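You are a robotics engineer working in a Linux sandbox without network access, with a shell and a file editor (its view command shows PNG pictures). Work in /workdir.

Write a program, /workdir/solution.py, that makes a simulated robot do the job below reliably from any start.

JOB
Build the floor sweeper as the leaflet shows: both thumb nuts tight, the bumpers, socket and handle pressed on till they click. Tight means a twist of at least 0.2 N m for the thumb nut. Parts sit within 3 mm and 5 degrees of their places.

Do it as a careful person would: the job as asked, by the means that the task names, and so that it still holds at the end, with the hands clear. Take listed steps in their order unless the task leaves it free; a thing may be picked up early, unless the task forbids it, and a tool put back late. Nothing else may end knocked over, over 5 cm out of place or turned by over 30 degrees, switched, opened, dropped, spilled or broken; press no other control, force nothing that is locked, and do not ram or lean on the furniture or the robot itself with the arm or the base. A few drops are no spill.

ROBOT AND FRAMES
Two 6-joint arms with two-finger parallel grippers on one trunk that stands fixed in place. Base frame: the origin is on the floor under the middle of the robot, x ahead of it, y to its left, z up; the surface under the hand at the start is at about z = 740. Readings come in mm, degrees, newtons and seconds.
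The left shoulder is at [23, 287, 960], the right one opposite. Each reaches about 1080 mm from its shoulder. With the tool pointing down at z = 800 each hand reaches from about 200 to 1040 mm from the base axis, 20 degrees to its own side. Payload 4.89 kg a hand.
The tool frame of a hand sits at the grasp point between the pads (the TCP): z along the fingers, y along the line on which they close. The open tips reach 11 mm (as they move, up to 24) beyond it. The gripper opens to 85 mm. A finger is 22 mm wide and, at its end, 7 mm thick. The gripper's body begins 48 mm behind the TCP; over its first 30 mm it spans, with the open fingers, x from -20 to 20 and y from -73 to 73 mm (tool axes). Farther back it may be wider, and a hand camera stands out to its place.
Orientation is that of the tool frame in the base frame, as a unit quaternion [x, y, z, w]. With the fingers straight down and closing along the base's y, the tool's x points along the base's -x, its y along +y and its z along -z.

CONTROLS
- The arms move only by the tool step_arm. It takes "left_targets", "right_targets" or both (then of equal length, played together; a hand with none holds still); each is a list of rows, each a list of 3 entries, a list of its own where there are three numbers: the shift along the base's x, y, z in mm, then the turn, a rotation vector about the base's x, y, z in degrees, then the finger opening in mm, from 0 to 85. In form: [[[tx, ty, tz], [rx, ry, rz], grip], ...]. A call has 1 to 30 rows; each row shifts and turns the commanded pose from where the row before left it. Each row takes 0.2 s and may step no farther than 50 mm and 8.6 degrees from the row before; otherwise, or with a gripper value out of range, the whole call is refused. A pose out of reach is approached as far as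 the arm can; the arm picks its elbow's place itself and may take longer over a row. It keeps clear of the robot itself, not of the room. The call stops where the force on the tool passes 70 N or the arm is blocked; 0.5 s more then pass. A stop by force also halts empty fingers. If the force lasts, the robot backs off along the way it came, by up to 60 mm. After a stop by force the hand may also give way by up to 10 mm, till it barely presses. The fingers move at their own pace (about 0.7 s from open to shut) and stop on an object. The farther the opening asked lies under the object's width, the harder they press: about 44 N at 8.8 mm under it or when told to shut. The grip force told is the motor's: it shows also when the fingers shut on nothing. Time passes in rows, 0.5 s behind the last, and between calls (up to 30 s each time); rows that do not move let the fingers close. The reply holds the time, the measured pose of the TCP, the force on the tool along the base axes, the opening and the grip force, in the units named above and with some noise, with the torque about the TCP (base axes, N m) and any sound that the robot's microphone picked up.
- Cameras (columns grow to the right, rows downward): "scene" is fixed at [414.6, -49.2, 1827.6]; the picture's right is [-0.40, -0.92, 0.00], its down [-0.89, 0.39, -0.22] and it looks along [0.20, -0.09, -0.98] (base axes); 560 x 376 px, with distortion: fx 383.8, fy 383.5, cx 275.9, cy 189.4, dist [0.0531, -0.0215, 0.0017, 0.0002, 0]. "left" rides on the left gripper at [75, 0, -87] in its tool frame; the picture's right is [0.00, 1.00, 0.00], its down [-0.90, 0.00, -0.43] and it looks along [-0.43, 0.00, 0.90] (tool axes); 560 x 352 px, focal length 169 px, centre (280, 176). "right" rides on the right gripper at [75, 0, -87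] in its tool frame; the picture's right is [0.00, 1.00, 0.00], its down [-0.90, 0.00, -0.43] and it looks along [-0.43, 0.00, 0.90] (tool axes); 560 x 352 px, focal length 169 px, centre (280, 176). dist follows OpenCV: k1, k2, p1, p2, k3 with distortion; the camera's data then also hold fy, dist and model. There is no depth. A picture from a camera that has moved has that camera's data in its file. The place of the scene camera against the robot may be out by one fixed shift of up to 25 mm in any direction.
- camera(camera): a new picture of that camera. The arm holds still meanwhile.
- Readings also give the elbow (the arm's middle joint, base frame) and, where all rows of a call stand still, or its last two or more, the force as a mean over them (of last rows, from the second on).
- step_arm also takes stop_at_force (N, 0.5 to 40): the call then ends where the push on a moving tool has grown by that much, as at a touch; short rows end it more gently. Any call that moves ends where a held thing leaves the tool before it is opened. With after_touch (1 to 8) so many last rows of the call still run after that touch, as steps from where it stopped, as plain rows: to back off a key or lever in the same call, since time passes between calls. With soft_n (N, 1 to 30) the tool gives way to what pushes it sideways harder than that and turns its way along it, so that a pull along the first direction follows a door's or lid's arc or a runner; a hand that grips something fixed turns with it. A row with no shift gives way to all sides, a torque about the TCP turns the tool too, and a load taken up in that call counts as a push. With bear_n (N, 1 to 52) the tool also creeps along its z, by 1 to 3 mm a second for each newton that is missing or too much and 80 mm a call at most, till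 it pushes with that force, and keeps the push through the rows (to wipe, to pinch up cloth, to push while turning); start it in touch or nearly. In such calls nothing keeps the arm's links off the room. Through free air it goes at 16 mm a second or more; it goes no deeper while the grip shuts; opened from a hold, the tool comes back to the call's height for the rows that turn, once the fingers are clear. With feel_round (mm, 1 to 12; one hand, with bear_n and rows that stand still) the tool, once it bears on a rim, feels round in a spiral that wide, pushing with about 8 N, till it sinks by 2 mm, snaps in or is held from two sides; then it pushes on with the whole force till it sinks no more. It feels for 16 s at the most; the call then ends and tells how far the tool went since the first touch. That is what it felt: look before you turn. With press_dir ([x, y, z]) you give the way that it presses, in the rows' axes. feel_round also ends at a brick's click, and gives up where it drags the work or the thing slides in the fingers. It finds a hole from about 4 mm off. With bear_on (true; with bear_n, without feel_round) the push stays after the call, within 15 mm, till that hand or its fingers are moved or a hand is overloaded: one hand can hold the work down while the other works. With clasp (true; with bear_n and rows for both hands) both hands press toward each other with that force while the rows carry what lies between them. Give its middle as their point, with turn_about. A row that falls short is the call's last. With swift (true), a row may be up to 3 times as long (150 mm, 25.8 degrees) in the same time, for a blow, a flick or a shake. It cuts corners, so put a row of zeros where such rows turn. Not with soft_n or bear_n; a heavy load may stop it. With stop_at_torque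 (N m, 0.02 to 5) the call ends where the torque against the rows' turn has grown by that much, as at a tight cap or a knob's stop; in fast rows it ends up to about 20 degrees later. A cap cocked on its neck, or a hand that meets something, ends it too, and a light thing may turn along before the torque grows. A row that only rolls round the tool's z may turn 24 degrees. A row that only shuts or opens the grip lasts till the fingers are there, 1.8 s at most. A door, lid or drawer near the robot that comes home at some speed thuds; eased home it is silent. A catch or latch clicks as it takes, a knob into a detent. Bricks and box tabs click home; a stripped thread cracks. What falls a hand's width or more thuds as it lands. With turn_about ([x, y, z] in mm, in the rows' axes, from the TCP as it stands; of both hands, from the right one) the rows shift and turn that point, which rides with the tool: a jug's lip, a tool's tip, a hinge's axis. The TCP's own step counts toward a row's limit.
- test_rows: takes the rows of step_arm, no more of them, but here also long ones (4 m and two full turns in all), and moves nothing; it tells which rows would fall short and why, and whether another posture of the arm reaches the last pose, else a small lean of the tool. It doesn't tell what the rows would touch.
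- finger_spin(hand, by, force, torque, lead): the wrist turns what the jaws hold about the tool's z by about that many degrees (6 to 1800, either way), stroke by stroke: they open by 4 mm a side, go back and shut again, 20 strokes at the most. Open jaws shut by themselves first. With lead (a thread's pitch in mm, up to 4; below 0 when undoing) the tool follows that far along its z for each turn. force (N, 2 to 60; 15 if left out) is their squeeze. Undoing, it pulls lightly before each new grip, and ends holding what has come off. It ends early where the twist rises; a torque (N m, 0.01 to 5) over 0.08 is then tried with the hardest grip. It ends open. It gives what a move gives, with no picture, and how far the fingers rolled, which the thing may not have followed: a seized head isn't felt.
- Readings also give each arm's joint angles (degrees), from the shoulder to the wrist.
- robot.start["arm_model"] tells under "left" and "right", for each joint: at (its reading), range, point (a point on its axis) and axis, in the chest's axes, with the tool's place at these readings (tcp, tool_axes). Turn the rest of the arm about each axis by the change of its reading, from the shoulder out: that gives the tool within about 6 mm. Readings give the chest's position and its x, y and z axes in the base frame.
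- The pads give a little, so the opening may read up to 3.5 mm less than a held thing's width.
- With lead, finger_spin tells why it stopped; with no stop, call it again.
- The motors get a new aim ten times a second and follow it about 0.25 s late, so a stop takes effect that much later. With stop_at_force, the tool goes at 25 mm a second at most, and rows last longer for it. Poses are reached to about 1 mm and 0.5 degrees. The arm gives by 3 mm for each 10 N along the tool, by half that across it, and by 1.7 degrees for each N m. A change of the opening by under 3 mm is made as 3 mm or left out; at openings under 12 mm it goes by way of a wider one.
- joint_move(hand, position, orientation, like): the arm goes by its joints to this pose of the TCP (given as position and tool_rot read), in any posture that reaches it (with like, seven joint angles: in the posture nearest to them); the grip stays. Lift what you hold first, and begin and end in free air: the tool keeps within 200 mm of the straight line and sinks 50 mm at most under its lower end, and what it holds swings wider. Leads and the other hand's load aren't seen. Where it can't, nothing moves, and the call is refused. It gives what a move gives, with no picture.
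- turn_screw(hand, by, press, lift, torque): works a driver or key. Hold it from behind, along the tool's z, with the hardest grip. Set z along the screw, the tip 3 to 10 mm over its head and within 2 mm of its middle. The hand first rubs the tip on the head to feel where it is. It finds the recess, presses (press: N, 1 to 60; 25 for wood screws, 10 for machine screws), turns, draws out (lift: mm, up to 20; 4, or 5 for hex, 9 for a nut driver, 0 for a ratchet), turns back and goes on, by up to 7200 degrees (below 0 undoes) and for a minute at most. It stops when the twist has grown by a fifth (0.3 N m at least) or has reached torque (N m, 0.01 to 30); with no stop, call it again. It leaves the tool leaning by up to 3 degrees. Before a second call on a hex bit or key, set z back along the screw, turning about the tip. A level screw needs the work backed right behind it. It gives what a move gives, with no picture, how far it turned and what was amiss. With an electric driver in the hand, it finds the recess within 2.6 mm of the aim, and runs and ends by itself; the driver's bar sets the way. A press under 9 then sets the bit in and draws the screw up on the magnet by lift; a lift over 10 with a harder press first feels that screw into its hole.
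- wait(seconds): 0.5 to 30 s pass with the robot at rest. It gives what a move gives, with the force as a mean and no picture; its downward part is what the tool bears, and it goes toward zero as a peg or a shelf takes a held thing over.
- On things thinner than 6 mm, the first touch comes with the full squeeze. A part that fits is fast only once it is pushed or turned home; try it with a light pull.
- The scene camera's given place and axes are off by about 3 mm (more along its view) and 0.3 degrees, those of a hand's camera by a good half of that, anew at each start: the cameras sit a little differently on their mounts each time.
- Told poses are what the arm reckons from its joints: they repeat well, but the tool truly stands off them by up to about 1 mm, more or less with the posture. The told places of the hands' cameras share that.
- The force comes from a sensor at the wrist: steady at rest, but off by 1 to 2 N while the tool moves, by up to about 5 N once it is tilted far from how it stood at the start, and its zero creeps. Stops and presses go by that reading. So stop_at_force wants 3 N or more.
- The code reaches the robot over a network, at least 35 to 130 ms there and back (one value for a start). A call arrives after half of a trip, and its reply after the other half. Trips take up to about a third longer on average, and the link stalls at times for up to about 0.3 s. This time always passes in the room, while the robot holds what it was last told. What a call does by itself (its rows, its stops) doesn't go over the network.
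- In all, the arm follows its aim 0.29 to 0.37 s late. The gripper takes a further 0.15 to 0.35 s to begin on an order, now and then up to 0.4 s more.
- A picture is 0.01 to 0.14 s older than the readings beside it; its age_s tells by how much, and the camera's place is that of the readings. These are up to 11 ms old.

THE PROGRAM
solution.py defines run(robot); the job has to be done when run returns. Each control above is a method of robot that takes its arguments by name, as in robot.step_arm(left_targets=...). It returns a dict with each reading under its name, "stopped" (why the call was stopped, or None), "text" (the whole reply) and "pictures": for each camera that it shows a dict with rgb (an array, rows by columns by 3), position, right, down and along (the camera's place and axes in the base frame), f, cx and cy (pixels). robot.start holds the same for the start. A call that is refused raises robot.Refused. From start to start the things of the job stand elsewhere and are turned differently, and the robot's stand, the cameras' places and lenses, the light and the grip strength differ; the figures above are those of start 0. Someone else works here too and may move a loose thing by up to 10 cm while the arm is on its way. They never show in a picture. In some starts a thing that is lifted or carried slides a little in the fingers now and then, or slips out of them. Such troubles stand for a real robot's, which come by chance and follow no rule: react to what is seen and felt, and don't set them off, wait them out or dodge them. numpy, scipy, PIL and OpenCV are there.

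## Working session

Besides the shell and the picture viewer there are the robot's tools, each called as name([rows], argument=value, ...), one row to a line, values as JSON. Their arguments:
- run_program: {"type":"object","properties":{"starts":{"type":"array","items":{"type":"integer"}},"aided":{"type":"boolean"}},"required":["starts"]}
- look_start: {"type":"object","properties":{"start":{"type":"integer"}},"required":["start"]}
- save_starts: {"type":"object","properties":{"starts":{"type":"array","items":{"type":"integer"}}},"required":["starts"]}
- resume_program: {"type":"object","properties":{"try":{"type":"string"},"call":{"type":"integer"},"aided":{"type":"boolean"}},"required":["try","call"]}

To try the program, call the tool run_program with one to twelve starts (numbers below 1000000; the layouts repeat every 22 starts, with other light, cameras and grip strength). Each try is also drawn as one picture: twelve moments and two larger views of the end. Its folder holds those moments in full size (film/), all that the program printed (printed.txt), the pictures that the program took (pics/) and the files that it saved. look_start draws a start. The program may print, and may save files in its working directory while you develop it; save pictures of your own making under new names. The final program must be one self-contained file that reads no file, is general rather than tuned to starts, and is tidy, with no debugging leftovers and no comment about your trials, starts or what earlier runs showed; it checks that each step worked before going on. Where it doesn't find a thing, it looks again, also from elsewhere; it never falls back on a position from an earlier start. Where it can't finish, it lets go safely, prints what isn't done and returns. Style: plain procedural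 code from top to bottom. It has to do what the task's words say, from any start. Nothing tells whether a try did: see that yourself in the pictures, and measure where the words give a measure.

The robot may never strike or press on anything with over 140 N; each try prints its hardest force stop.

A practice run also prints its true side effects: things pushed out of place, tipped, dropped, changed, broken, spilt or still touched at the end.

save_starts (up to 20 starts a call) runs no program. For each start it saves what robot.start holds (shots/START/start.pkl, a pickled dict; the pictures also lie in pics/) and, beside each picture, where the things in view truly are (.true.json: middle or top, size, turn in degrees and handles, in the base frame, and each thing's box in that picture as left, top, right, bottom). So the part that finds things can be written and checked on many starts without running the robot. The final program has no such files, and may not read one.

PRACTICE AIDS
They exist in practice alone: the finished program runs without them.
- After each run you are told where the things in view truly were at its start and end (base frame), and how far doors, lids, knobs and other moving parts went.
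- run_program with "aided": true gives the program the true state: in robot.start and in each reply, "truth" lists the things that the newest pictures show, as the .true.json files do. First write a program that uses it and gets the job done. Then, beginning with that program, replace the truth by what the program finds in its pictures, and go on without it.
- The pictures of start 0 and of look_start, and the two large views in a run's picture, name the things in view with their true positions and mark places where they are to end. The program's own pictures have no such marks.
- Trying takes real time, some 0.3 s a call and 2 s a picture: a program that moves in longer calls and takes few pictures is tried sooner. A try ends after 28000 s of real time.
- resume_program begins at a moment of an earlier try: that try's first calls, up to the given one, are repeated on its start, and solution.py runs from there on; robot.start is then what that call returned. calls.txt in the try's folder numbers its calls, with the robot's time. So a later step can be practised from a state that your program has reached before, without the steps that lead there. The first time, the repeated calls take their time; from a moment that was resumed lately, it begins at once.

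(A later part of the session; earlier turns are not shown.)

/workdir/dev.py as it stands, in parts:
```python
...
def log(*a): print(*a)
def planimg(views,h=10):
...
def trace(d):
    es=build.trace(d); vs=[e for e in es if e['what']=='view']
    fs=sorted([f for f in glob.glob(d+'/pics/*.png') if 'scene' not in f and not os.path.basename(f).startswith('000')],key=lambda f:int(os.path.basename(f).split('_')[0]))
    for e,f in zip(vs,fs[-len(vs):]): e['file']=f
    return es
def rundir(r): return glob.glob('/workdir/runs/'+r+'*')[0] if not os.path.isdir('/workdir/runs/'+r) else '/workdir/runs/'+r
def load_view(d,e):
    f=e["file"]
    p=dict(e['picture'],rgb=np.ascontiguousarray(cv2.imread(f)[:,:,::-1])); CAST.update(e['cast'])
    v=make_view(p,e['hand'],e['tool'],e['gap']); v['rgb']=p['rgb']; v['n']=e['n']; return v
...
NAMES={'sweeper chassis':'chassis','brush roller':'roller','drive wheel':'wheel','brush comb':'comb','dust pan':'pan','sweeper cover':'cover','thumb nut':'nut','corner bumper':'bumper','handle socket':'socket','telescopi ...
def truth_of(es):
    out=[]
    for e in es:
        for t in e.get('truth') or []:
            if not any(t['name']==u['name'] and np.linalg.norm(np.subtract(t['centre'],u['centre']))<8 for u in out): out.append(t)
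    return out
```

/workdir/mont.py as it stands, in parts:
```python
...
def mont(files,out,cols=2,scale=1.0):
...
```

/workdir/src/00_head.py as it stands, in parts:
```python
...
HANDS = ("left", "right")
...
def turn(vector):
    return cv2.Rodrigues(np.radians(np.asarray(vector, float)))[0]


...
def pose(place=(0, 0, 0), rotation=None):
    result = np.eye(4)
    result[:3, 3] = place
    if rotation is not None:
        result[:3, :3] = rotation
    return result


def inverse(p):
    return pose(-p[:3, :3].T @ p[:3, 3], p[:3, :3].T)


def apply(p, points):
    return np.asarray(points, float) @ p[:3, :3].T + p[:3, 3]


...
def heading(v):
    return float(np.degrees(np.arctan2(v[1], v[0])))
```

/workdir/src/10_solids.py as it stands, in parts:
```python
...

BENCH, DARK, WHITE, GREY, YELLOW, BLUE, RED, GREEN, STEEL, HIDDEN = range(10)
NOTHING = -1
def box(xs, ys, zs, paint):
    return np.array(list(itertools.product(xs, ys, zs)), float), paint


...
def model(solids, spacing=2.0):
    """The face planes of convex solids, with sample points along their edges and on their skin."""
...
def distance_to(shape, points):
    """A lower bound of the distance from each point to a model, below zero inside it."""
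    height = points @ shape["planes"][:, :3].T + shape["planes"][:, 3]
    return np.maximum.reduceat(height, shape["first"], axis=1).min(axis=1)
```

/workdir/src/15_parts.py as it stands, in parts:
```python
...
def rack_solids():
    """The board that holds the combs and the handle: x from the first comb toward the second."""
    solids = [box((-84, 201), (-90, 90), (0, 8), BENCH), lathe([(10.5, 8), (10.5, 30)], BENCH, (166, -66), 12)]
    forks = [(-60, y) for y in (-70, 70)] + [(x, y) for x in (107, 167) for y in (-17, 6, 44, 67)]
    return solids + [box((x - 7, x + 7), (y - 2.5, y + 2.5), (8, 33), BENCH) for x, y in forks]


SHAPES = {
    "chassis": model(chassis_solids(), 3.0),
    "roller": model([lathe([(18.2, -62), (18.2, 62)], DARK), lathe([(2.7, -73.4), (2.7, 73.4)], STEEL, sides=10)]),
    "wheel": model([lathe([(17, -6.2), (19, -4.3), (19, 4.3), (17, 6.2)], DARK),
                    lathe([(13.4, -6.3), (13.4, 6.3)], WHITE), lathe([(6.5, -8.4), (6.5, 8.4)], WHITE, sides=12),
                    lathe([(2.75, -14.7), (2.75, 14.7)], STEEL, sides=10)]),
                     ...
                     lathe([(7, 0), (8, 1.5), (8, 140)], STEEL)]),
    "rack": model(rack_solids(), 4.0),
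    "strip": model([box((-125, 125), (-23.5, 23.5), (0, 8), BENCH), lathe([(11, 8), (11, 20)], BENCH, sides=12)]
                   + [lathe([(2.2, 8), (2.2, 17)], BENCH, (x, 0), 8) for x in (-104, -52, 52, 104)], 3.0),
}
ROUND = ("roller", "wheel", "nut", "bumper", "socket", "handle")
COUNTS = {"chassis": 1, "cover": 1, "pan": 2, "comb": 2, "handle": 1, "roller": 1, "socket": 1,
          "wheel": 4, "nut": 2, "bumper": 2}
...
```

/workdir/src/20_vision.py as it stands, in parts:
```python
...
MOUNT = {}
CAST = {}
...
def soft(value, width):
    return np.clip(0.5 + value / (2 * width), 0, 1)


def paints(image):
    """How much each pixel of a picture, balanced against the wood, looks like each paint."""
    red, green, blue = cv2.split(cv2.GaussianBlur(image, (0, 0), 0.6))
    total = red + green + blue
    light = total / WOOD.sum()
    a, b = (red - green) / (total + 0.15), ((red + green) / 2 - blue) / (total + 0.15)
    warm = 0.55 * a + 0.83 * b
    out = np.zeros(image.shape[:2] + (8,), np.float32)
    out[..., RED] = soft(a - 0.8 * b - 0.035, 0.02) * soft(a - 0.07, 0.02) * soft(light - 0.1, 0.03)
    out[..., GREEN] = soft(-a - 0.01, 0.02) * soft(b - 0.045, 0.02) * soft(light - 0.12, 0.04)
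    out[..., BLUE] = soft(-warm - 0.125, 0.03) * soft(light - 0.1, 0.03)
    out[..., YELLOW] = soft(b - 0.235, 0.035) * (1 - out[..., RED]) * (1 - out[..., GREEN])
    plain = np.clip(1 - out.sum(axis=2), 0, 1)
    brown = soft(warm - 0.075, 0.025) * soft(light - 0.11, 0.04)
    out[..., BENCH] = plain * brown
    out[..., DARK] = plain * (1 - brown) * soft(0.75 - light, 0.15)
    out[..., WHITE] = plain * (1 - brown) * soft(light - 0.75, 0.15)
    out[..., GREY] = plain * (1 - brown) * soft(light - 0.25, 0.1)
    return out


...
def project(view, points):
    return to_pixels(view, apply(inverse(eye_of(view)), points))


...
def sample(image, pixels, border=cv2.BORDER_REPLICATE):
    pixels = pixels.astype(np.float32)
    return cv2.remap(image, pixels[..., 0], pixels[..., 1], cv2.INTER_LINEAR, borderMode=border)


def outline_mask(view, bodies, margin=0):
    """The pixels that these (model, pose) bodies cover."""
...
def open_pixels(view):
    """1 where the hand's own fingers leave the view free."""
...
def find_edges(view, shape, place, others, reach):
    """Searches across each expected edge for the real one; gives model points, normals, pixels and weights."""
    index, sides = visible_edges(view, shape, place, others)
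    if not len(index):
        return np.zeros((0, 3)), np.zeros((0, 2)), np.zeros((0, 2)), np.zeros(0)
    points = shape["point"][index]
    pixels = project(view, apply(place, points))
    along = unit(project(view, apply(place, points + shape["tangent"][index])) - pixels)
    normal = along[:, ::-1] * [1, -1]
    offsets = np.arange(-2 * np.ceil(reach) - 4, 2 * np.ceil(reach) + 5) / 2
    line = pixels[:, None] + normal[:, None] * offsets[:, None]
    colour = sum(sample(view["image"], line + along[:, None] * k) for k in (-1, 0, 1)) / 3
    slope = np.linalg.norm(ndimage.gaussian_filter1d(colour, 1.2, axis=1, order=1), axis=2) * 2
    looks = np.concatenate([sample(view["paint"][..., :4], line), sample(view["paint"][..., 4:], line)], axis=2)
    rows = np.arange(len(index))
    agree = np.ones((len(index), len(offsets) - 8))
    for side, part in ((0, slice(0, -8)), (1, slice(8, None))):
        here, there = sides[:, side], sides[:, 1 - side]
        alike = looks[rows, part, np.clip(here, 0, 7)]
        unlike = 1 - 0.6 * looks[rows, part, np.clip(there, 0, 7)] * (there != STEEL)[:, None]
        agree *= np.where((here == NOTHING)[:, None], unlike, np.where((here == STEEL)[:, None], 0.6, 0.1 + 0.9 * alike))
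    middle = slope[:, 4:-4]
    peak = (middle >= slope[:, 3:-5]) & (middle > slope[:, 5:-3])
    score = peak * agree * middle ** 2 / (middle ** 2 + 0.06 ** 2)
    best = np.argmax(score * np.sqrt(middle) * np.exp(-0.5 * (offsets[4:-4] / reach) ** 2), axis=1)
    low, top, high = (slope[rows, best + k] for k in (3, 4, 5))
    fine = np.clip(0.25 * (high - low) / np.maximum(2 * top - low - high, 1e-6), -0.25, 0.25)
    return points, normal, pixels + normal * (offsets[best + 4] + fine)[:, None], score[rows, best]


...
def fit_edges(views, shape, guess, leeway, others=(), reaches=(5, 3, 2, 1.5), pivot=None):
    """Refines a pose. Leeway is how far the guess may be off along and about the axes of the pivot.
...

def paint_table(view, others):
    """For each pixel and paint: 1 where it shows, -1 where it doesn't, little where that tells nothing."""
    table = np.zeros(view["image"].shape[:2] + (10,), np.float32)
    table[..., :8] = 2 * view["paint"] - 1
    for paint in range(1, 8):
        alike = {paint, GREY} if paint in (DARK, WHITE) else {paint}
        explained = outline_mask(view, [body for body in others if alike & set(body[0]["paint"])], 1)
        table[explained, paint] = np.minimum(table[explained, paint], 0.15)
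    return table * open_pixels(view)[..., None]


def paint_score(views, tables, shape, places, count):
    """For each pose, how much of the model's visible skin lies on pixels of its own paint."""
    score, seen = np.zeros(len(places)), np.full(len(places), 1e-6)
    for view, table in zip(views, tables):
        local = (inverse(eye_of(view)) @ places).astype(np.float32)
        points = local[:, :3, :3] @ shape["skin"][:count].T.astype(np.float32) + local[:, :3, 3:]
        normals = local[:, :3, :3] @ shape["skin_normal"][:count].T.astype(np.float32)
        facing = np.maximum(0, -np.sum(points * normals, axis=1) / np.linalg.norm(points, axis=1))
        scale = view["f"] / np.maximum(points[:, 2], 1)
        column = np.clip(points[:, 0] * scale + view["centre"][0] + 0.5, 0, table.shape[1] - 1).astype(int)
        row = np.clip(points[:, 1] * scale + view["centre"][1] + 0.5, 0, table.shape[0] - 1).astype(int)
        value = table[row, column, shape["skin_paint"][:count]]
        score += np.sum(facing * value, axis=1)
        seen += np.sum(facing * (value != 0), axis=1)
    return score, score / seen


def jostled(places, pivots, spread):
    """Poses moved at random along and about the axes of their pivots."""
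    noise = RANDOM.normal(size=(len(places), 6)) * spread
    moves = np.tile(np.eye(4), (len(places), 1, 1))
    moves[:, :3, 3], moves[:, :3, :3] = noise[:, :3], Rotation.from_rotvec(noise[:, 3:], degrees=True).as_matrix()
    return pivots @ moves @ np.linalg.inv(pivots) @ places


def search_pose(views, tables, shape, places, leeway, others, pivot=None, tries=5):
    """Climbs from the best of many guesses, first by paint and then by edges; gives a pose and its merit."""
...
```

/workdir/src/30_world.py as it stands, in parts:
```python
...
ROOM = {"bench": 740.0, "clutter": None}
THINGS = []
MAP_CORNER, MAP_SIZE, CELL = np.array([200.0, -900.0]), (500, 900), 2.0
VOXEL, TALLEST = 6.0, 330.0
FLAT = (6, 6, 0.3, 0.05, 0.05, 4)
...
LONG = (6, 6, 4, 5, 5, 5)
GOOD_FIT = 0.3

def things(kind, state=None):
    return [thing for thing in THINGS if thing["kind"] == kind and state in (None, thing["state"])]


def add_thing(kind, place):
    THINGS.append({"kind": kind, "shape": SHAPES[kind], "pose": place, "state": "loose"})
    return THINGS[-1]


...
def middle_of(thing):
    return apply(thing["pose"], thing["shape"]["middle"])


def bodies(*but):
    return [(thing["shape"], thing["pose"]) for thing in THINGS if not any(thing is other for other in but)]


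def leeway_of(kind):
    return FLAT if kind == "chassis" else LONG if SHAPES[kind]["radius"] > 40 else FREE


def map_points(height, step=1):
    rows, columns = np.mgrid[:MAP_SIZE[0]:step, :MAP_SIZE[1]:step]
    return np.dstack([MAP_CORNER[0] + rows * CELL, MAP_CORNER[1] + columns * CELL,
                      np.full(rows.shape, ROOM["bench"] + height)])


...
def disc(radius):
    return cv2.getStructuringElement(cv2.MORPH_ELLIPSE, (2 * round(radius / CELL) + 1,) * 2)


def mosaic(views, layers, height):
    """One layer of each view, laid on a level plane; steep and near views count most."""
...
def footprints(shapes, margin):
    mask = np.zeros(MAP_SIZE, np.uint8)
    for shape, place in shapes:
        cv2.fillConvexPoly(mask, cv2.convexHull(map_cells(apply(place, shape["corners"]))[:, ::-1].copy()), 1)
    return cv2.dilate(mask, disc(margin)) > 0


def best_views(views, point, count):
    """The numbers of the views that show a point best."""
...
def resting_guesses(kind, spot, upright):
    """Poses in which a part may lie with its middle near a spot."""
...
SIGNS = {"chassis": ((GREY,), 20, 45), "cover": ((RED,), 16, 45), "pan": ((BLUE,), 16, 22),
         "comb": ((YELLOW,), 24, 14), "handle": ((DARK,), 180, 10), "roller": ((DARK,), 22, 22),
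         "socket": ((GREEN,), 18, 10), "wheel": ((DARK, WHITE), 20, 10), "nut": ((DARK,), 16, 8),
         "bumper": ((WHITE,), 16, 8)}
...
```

View /workdir/v/a.png

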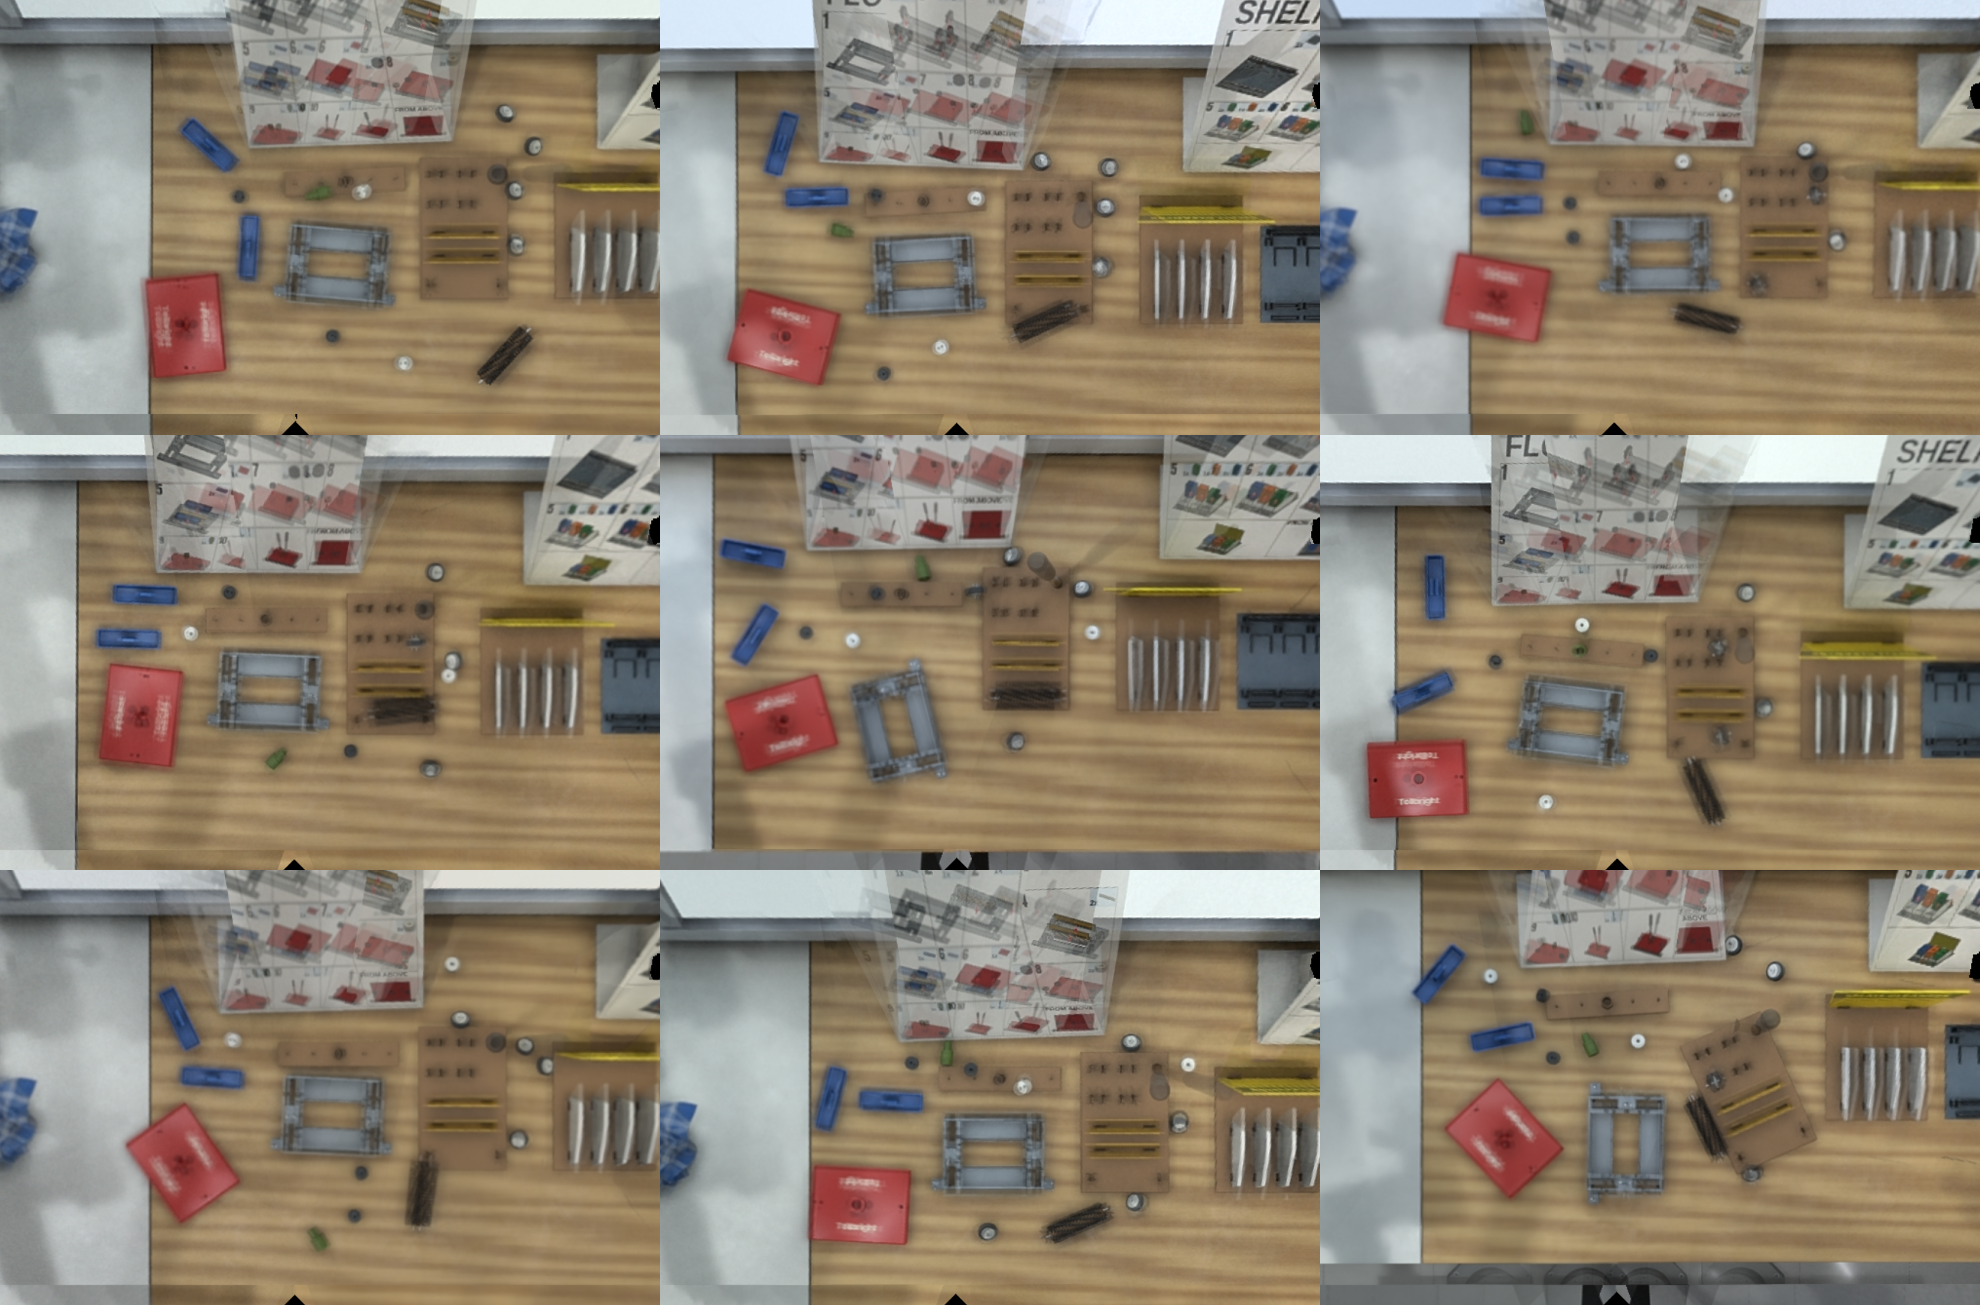

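```bash
cd /workdir && python3 - <<'E'
def sub(p,a,b):
    s=open(p).read(); assert a in s,(p,a); open(p,'w').write(s.replace(a,b))
sub('src/10_solids.py','BENCH, DARK, WHITE, GREY, YELLOW, BLUE, RED, GREEN, STEEL, HIDDEN = range(10)','BENCH, DARK, WHITE, GREY, YELLOW, BLUE, RED, GREEN, BRISTLE, STEEL, HIDDEN = range(11)')
sub('src/15_parts.py','(18.2, 62)], DARK)','(18.2, 62)], BRISTLE)')
sub('src/15_parts.py','''    "rack": model(rack_solids(), 4.0),
''','''    "rack": model(rack_solids(), 4.0),
    "leaflet": model([(np.array([[x + back, y, z] for x, z in ((0, 0), (127, 285)) for back in (0, 3)
                                 for y in (-210, 210)]), WHITE),
                      (np.array([[x, y, z] for x, z in ((3, 0), (190, 0), (115, 250)) for y in (-150, 150)]), HIDDEN),
                      box((3, 190), (-210, 210), (0, 1), HIDDEN)], 8.0),
''')
p='src/20_vision.py'
sub(p,'image.shape[:2] + (8,)','image.shape[:2] + (STEEL,)')
sub(p,'''    return out


def make_view''','''    out[..., BRISTLE] = soft(0.42 - cv2.morphologyEx(light, cv2.MORPH_OPEN, np.ones((5, 5))), 0.12)
    return out


def make_view''')
sub(p,'''looks = np.concatenate([sample(view["paint"][..., :4], line), sample(view["paint"][..., 4:], line)], axis=2)''','''looks = np.dstack([sample(view["paint"][..., k:k + 3], line) for k in range(0, STEEL, 3)])''')
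sub(p,'np.clip(here, 0, 7)','np.clip(here, 0, BRISTLE)'); sub(p,'np.clip(there, 0, 7)','np.clip(there, 0, BRISTLE)')
s=open(p).read(); a=s.index('def paint_table'); b=s.index('def paint_score')
s=s[:a]+'''def paint_table(view, others):
    """For each pixel and paint: 1 where it shows, -1 where it doesn't, little where a known thing explains it."""
    table = np.zeros(view["image"].shape[:2] + (HIDDEN + 1,), np.float32)
    table[..., :STEEL] = 2 * view["paint"] - 1
    for shape, place in others:
        own = set(shape["paint"]) - {BENCH, STEEL}
        if HIDDEN in own:
            table[outline_mask(view, [(shape, place)], 1)] = 0
        elif own:
            own |= {DARK, WHITE, BRISTLE} if GREY in own else {DARK, BRISTLE} if own & {DARK, BRISTLE} else {BRISTLE}
            covered = outline_mask(view, [(shape, place)], 1)
            table[covered] = np.minimum(table[covered], [0.15 if paint in own else 1 for paint in range(HIDDEN + 1)])
    return table * open_pixels(view)[..., None]


'''+s[b:]
s=s.replace('''def jostled(''','''def stands_out(views, tables, shape, place):
    """How far the model's paints end where its outline ends."""
    spill, own = [], sorted(set(shape["paint"]) - {STEEL})
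    for view, table in zip(views, tables):
        inside = outline_mask(view, [(shape, place)], 2)
        ring = (cv2.dilate(inside.astype(np.uint8), np.ones((5, 5), np.uint8)) > 0) & ~inside
        spill.extend(table[ring][:, own].max(axis=1) > 0.3)
    return max(0.1, 1 - 2 * np.mean(spill)) if spill else 0.0


def jostled(''')
open(p,'w').write(s)

p='src/30_world.py'
s=open(p).read()
a=s.index('SIGNS = '); 
s=s[:a]+'''SIGNS = {"chassis": ((GREY,), (15,), 65), "cover": ((RED,), (16,), 50), "pan": ((BLUE,), (16,), 26),
         "comb": ((YELLOW,), (24, 4), 22), "handle": ((DARK,), (180, 12), 10), "roller": ((BRISTLE,), (22,), 26),
         "socket": ((GREEN,), (18,), 10), "wheel": ((DARK, WHITE), (20,), 11), "nut": ((DARK,), (16,), 8),
         "bumper": ((WHITE,), (16,), 8)}


def likely_spots(views, tables, kind, height, count):
    """Where blobs of about a part's paint and size lie."""
    colours, _, size = SIGNS[kind]
    plan = mosaic(views, [soft(table[..., list(colours)].max(axis=2) - 0.4, 0.2) for table in tables], height)
    plan *= ROOM["station"]
    blobs = cv2.GaussianBlur(plan, (0, 0), size / CELL) - cv2.GaussianBlur(plan, (0, 0), 2 * size / CELL)
    peaks = np.argwhere((blobs == cv2.dilate(blobs, disc(size))) & (blobs > 0.008) & ROOM["station"])
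    peaks = sorted(peaks, key=lambda cell: -blobs[tuple(cell)])[:count]
    return [np.append(MAP_CORNER + cell * CELL, ROOM["bench"] + height) for cell in peaks]


def clashes(kind, place, *but):
    """Whether a part in this pose would lie within a known thing."""
    shape = SHAPES[kind]
    return any(np.mean(distance_to(there, apply(inverse(where) @ place, shape["skin"])) < 0) > 0.25
               or np.mean(distance_to(shape, apply(inverse(place) @ where, there["skin"])) < 0) > 0.25
               for there, where in bodies(*but))


def find_parts(views, kinds):
    """Adds missing parts of these kinds that show in the views; tells whether it found any."""
    others = bodies()
    tables = [paint_table(view, others) for view in views]
    found = []
    for kind in kinds:
        missing = COUNTS[kind] - len(things(kind))
        for height in SIGNS[kind][1] if missing else ():
            for spot in likely_spots(views, tables, kind, height, missing + 3 * len(kinds)):
                chosen = best_views(views, spot, 3)
                seen = [views[k] for k in chosen], [tables[k] for k in chosen], SHAPES[kind]
                place, merit = search_pose(*seen, resting_guesses(kind, spot, height > 100), leeway_of(kind), others, tries=3)
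                found.append((merit * stands_out(*seen, place), kind, place))
                log("  cand", kind, spot, place[:3, 3], place[:3, 2], merit, found[-1][0])
    for merit, kind, place in sorted(found, key=lambda entry: -entry[0] * (1.6 if entry[1] == "wheel" else 1)):
        best = max(entry[0] for entry in found if entry[1] == kind)
        if merit > max(FAR_FIT, best / 2) and len(things(kind)) < COUNTS[kind] and not clashes(kind, place):
            add_thing(kind, place)
            log("found", kind, place[:3, 3], place[:3, 2], merit)
    return len(THINGS) > len(others)


def find_all_parts(views):
    for group in (["chassis"], ["cover"], ["pan"], ["comb"], ["socket"], ["roller"], ["handle"], ["wheel", "nut", "bumper"]):
        for _ in range(3):
            missing = [kind for kind in group if len(things(kind)) < COUNTS[kind]]
            if not missing or not find_parts(views, missing):
                break


def shows_bench(views, height, step=1):
    """The map cells at a height through which some view sees the bare bench."""
    points, seen = map_points(height, step), False
    for view in views:
        if "bench" not in view:
            wood = ((view["paint"][..., BENCH] > 0.8) & (open_pixels(view) > 0)).astype(np.uint8)
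            _, labels, stats, _ = cv2.connectedComponentsWithStats(cv2.erode(wood, np.ones((3, 3), np.uint8)))
            view["bench"] = ((stats[labels, cv2.CC_STAT_AREA] > 400) & (labels > 0)).astype(np.float32)
        seen = seen | (sample(view["bench"], project(view, points), cv2.BORDER_CONSTANT) > 0.9)
    return seen


def match_plan(layers, kernels_of, size, yaws):
    """The pose on the bench at which a pattern matches maps best. The pattern is a function of x and y."""
    best, cells = (-np.inf, None), round(size / CELL)
    for yaw in yaws:
        local = np.dstack(np.mgrid[-cells:cells + 1, -cells:cells + 1]) * CELL @ turn(Z * yaw)[:2, :2]
        score = sum(cv2.filter2D(layer.astype(np.float32), -1, kernel, borderType=cv2.BORDER_CONSTANT)
                    for layer, kernel in zip(layers, kernels_of(local[..., 0], local[..., 1])))
        cell = np.unravel_index(np.argmax(score), score.shape)
        if score[cell] > best[0]:
            best = (score[cell], pose([*(MAP_CORNER + np.multiply(cell, CELL)), ROOM["bench"]], turn(Z * yaw)))
    return best[1]


def leaflet_pattern(x, y):
    inside = (x > 0) & (x < 40) & (np.abs(y) < 210)
    around = (x > -20) & (x < 40) & (np.abs(y) < 270) & ~inside
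    return [around / around.sum() - inside / inside.sum()]


def strip_pattern(x, y):
    inside = (np.abs(x) < 125) & (np.abs(y) < 23.5)
    around = (np.abs(x) < 135) & (np.abs(y) < 33.5) & ~inside
    pegs = np.hypot(np.abs(np.abs(x) - 78) - 26, y) < 3
    ring = np.abs(np.hypot(x, y) - 8) < 3
    return [inside / inside.sum() - around / around.sum(), pegs / pegs.sum() + 0.5 * ring / ring.sum()]


def add_fixture(kind, views, guess, play, reaches):
    leeway = (play, play, 0.1, 0.02, 0.02, play / 3)
    return add_thing(kind, fit_edges(views, SHAPES[kind], guess, leeway, bodies(), reaches)[0], "fixed")


def map_bench(views):
    """Finds the wooden top, the leaflet on it and the work place before that leaflet."""
    wood = shows_bench(views, 0).astype(np.uint8)
    _, labels, stats, _ = cv2.connectedComponentsWithStats(cv2.morphologyEx(wood, cv2.MORPH_OPEN, disc(10)))
    cells = np.argwhere(labels == 1 + np.argmax(stats[1:, cv2.CC_STAT_AREA]))
    top = np.zeros(MAP_SIZE, np.uint8)
    cv2.fillConvexPoly(top, cv2.boxPoints(cv2.minAreaRect(cells[:, ::-1].copy())).astype(np.int32), 1)
    ROOM["top"] = top > 0
    leaflet = add_fixture("leaflet", views, match_plan([wood], leaflet_pattern, 280, range(-40, 41, 2)), 5, (5, 3, 2))
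    aside = np.abs(map_points(0)[..., 1] - leaflet["pose"][1, 3])
    ROOM["station"] = (aside < STATION) & ROOM["top"].any(axis=1, keepdims=True) & ~footprints(bodies(), 0)


def find_boards(views):
    """Adds the two boards, whose forks and pegs the fingers have to miss."""
    combs, handles = things("comb"), things("handle")
    if len(combs) == 2 and handles:
        first, second = sorted(map(middle_of, combs), key=lambda at: -np.linalg.norm(at - middle_of(handles[0])))
        ahead = combs[0]["pose"][:3, 1] * np.sign(combs[0]["pose"][:3, 1] @ (second - first))
        add_fixture("rack", views, pose([*first[:2], ROOM["bench"]], turn(Z * heading(ahead))), 1.5, (2, 1.5))
    images = [cv2.GaussianBlur(view["image"], (0, 0), 0.6) for view in views]
    redness = mosaic(views, [(i[..., 0] + i[..., 2] - 2 * i[..., 1]) / (i.sum(axis=2) + 0.1) for i in images], 8)
    light = np.log(mosaic(views, [i.sum(axis=2) for i in images], 12) + 0.1)
    bare = ROOM["top"] & ROOM["station"] & ~footprints(bodies(), 4)
    bare &= mosaic(views, [view["paint"][..., BENCH] for view in views], 8) > 0.7
    redness = np.clip((redness - np.median(redness[bare])) / 0.02, -1, 1) * bare
    spots = np.clip((cv2.GaussianBlur(light, (0, 0), 4) - light) / 0.15, -1, 1) * bare
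    guess = match_plan([redness, spots], strip_pattern, 140, range(0, 180, 2))
    add_fixture("strip", [views[k] for k in best_views(views, guess[:3, 3], 4)], guess, 2, (2, 1.5))


def map_clutter(views):
    """Heights of all that has no model: what no view sees the bench through, and what lies beyond the bench."""
    step = round(VOXEL / CELL)
    top = ROOM["top"][::step, ::step]
    standing = (ndimage.distance_transform_edt(top) * VOXEL > 30) & ~footprints(bodies(), 14)[::step, ::step]
    standing &= ~footprints([(SHAPES["leaflet"], things("leaflet")[0]["pose"])], 30)[::step, ::step]
    rows = np.flatnonzero(top.any(axis=1))
    height = np.clip((ndimage.distance_transform_edt(~top) * VOXEL - 170) * 2.5, 0, TALLEST)
    height[:(rows[0] + rows[-1]) // 2] = np.minimum(height[:(rows[0] + rows[-1]) // 2], 40)
    for level in np.arange(VOXEL, TALLEST, 2 * VOXEL):
        standing &= ~shows_bench(views, level, step)
        height[standing] = level + 2 * VOXEL
    height[:round((NEAREST - MAP_CORNER[0]) / VOXEL)] = 0
    height[rows[-1] + 1:] = 3 * TALLEST
    ROOM["height"] = height
    spread_clutter()


def spread_clutter():
    free = np.arange(0, 2 * TALLEST, VOXEL) >= ROOM["height"][..., None]
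    ROOM["clutter"] = ndimage.distance_transform_edt(free).astype(np.float32) * VOXEL - VOXEL / 2


'''
s=s.replace('GOOD_FIT = 0.3','FAR_FIT, GOOD_FIT = 0.15, 0.3').replace('VOXEL, TALLEST = 6.0, 330.0','VOXEL, TALLEST, NEAREST, STATION = 6.0, 300.0, 340.0, 600.0')
s=s.replace('''def add_thing(kind, place):
    THINGS.append({"kind": kind, "shape": SHAPES[kind], "pose": place, "state": "loose"})''','''def add_thing(kind, place, state="loose"):
    THINGS.append({"kind": kind, "shape": SHAPES[kind], "pose": place, "state": state})''')
open(p,'w').write(s)
E
cat > t3.py <<'E'
from dev import *
import dev
def one(r):
    s=int(r.split('start')[1]); CAST.clear(); THINGS.clear()
    for h in HANDS: MOUNT[h]=np.eye(4)
    d=rundir(r); vs=[load_view(d,e) for e in trace(d) if e['what']=='view'][:10]
    T=truth_of([{'truth':json.load(open(f))['things']} for f in glob.glob(f'shots/{s%22}/pics/*.true.json')])
    out=[]; dev.log=lambda *a: out.append(a)
    t=time.time(); map_bench(vs); find_all_parts(vs); find_boards(vs); map_clutter(vs); t=time.time()-t
    txt=f'{s} ({t:.0f}s): '
    def near(kind,p): return min([np.linalg.norm((np.array(u['centre'])-p)[:2]) for u in T if NAMES[u['name']]==kind]+[999])
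    for a in out:
        if a[0]=='found': e=near(a[1],a[2]); txt+='%s%s %.2f '%(a[1][:3],'' if e<4 or a[1]=='handle' else '!!%d(%d,%d)'%(e,*a[2][:2]),a[-1])
    txt+=' MISSING '+' '.join(k for k in COUNTS if len(things(k))<COUNTS[k])+'  false: '
    for k in COUNTS:
        f=[a[-1] for a in out if a[0]=='  cand' and a[1]==k and (near(k,a[3])>25 if k!='handle' else a[4][2]<.9)]
        if f and max(f)>.1: txt+='%s %.2f '%(k[:3],max(f))
    print(txt,flush=True)
    return planimg(vs)[:,60:]
if __name__=='__main__':
    from multiprocessing import Pool
    cv2.setNumThreads(1)
    ims=Pool(2).map(one,[f'006_start{s}' if s.isdigit() else s for s in sys.argv[1:]],1)
    mont(ims[:9],'v/a.png',3,.75)
E
python3 t3.py $(seq 22 32)
```

```text
22 (37s): cha 0.73 cov 0.76 pan!!10(873,172) 0.66 pan!!16(662,79) 0.53 com!!278(788,-605) 0.62 com!!314(786,-645) 0.57 soc 0.65 rol 0.69 han 0.36 whe 0.69 whe 0.69 whe 0.65 whe 0.63 bum 0.73 bum 0.72 nut 0.63 nut 0.58  MISSING   false: com 0.62 han 0.36 rol 0.49 soc 0.26 whe 0.21 nut 0.55 bum 0.70 
23 (45s): cha 0.65 cov 0.71 pan!!15(873,371) 0.62 pan!!9(774,284) 0.61 com!!4(594,-190) 0.46 com 0.42 soc 0.70 rol 0.66 han 0.67 whe!!5(836,-174) 0.75 whe!!5(824,-313) 0.74 whe!!4(743,-307) 0.71 whe!!4(621,-298) 0.67 nut!!203(218,58) 0.81 nut!!275(220,-61) 0.74 bum 0.72 bum 0.51  MISSING   false: com 0.41 han 0.36 rol 0.14 soc 0.17 whe 0.28 nut 0.81 bum 0.70 
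24 (38s): cha 0.73 cov 0.76 pan!!9(737,215) 0.71 pan!!15(835,215) 0.64 com!!317(789,-646) 0.63 com!!289(789,-617) 0.42 soc 0.64 rol 0.60 han 0.33 whe 0.64 whe 0.55 whe 0.52 bum 0.80 bum 0.74 nut 0.59 nut!!499(773,-405) 0.50  MISSING wheel  false: cha 0.10 com 0.63 han 0.33 rol 0.26 soc 0.22 whe 0.20 nut 0.50 bum 0.74 
25 (47s): cha 0.73 cov 0.85 pan!!7(848,306) 0.80 pan!!15(738,344) 0.69 com 0.30 com!!15(645,-210) 0.30 soc 0.59 rol 0.56 han 0.17 whe 0.69 whe 0.60 bum 0.74 nut 0.67 whe 0.39 nut 0.62 bum 0.52  MISSING wheel  false: com 0.24 han 0.16 rol 0.24 whe 0.15 nut 0.45 bum 0.66 
26 (36s): cha 0.82 cov 0.84 pan!!11(765,420) 0.79 pan!!11(930,410) 0.76 com!!292(843,-418) 0.57 com!!340(851,-467) 0.33 soc 0.70 rol 0.74 whe 0.72 whe 0.68 whe 0.60 whe 0.56 bum 0.83 bum 0.82 nut 0.71 nut 0.53  MISSING handle  false: com 0.57 han 0.13 rol 0.10 whe 0.28 nut 0.55 bum 0.63 
27 (41s): cov!!4(464,405) 0.68 pan!!10(631,391) 0.78 pan!!18(854,384) 0.61 com!!281(736,-459) 0.49 com!!316(732,-498) 0.40 soc!!4(725,71) 0.54 rol 0.58 han 0.66 whe 0.73 whe 0.70 whe 0.64 whe 0.60 bum 0.69 nut 0.67 bum 0.62 nut 0.60  MISSING chassis  false: com 0.49 han 0.41 rol 0.21 soc 0.18 whe 0.21 nut 0.55 bum 0.73 
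28 (41s): cha 0.62 cov 0.86 pan!!9(733,169) 0.67 pan!!15(864,223) 0.48 com!!289(788,-618) 0.63 com!!280(787,-608) 0.54 soc 0.55 rol!!4(503,-256) 0.58 han 0.36 whe 0.64 whe 0.63 whe!!4(614,-455) 0.59 bum 0.72 bum 0.72 nut 0.61 nut 0.61 whe!!5(807,-466) 0.30  MISSING   false: cha 0.10 pan 0.20 com 0.63 han 0.36 rol 0.21 soc 0.18 whe 0.20 nut 0.50 bum 0.81 
29 (40s): cha 0.77 cov 0.83 pan!!11(698,245) 0.65 pan!!13(708,129) 0.56 com 0.51 com 0.47 soc 0.78 rol 0.70 han 0.70 whe 0.78 whe 0.75 whe 0.65 whe 0.63 bum 0.79 bum 0.75 nut 0.68 nut 0.66  MISSING   false: com 0.43 han 0.37 soc 0.21 whe 0.27 nut 0.64 bum 0.71 
30 (37s): cha 0.79 cov 0.83 pan!!13(958,373) 0.73 pan!!15(840,236) 0.57 com!!336(899,-549) 0.41 com!!311(898,-517) 0.39 soc 0.71 rol 0.70 han 0.36 whe 0.72 whe 0.70 whe 0.69 whe 0.68 bum 0.80 bum 0.79 nut 0.69 nut 0.47  MISSING   false: com 0.41 han 0.36 rol 0.18 whe 0.28 nut 0.43 bum 0.60 
31 (40s): cha 0.74 cov 0.71 pan!!13(629,182) 0.80 pan!!8(749,209) 0.72 com!!328(786,-660) 0.52 com!!298(785,-628) 0.51 soc 0.77 rol 0.63 han 0.36 whe 0.85 whe 0.72 whe 0.66 bum 0.85 bum 0.84 nut 0.73 nut 0.73 whe 0.63  MISSING   false: cha 0.11 com 0.52 han 0.36 rol 0.23 soc 0.22 whe 0.27 nut 0.39 bum 0.71 
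32 (41s): cha 0.65 cov 0.82 pan!!13(849,295) 0.86 pan!!8(735,344) 0.77 com!!324(791,-495) 0.49 com!!284(787,-454) 0.46 soc 0.59 rol 0.57 han 0.26 whe!!4(932,-214) 0.64 whe 0.62 whe 0.61 whe 0.51 bum 0.80 nut 0.71 bum 0.71 nut 0.60  MISSING   false: com 0.49 han 0.26 rol 0.25 whe 0.21 nut 0.42 bum 0.72 
```

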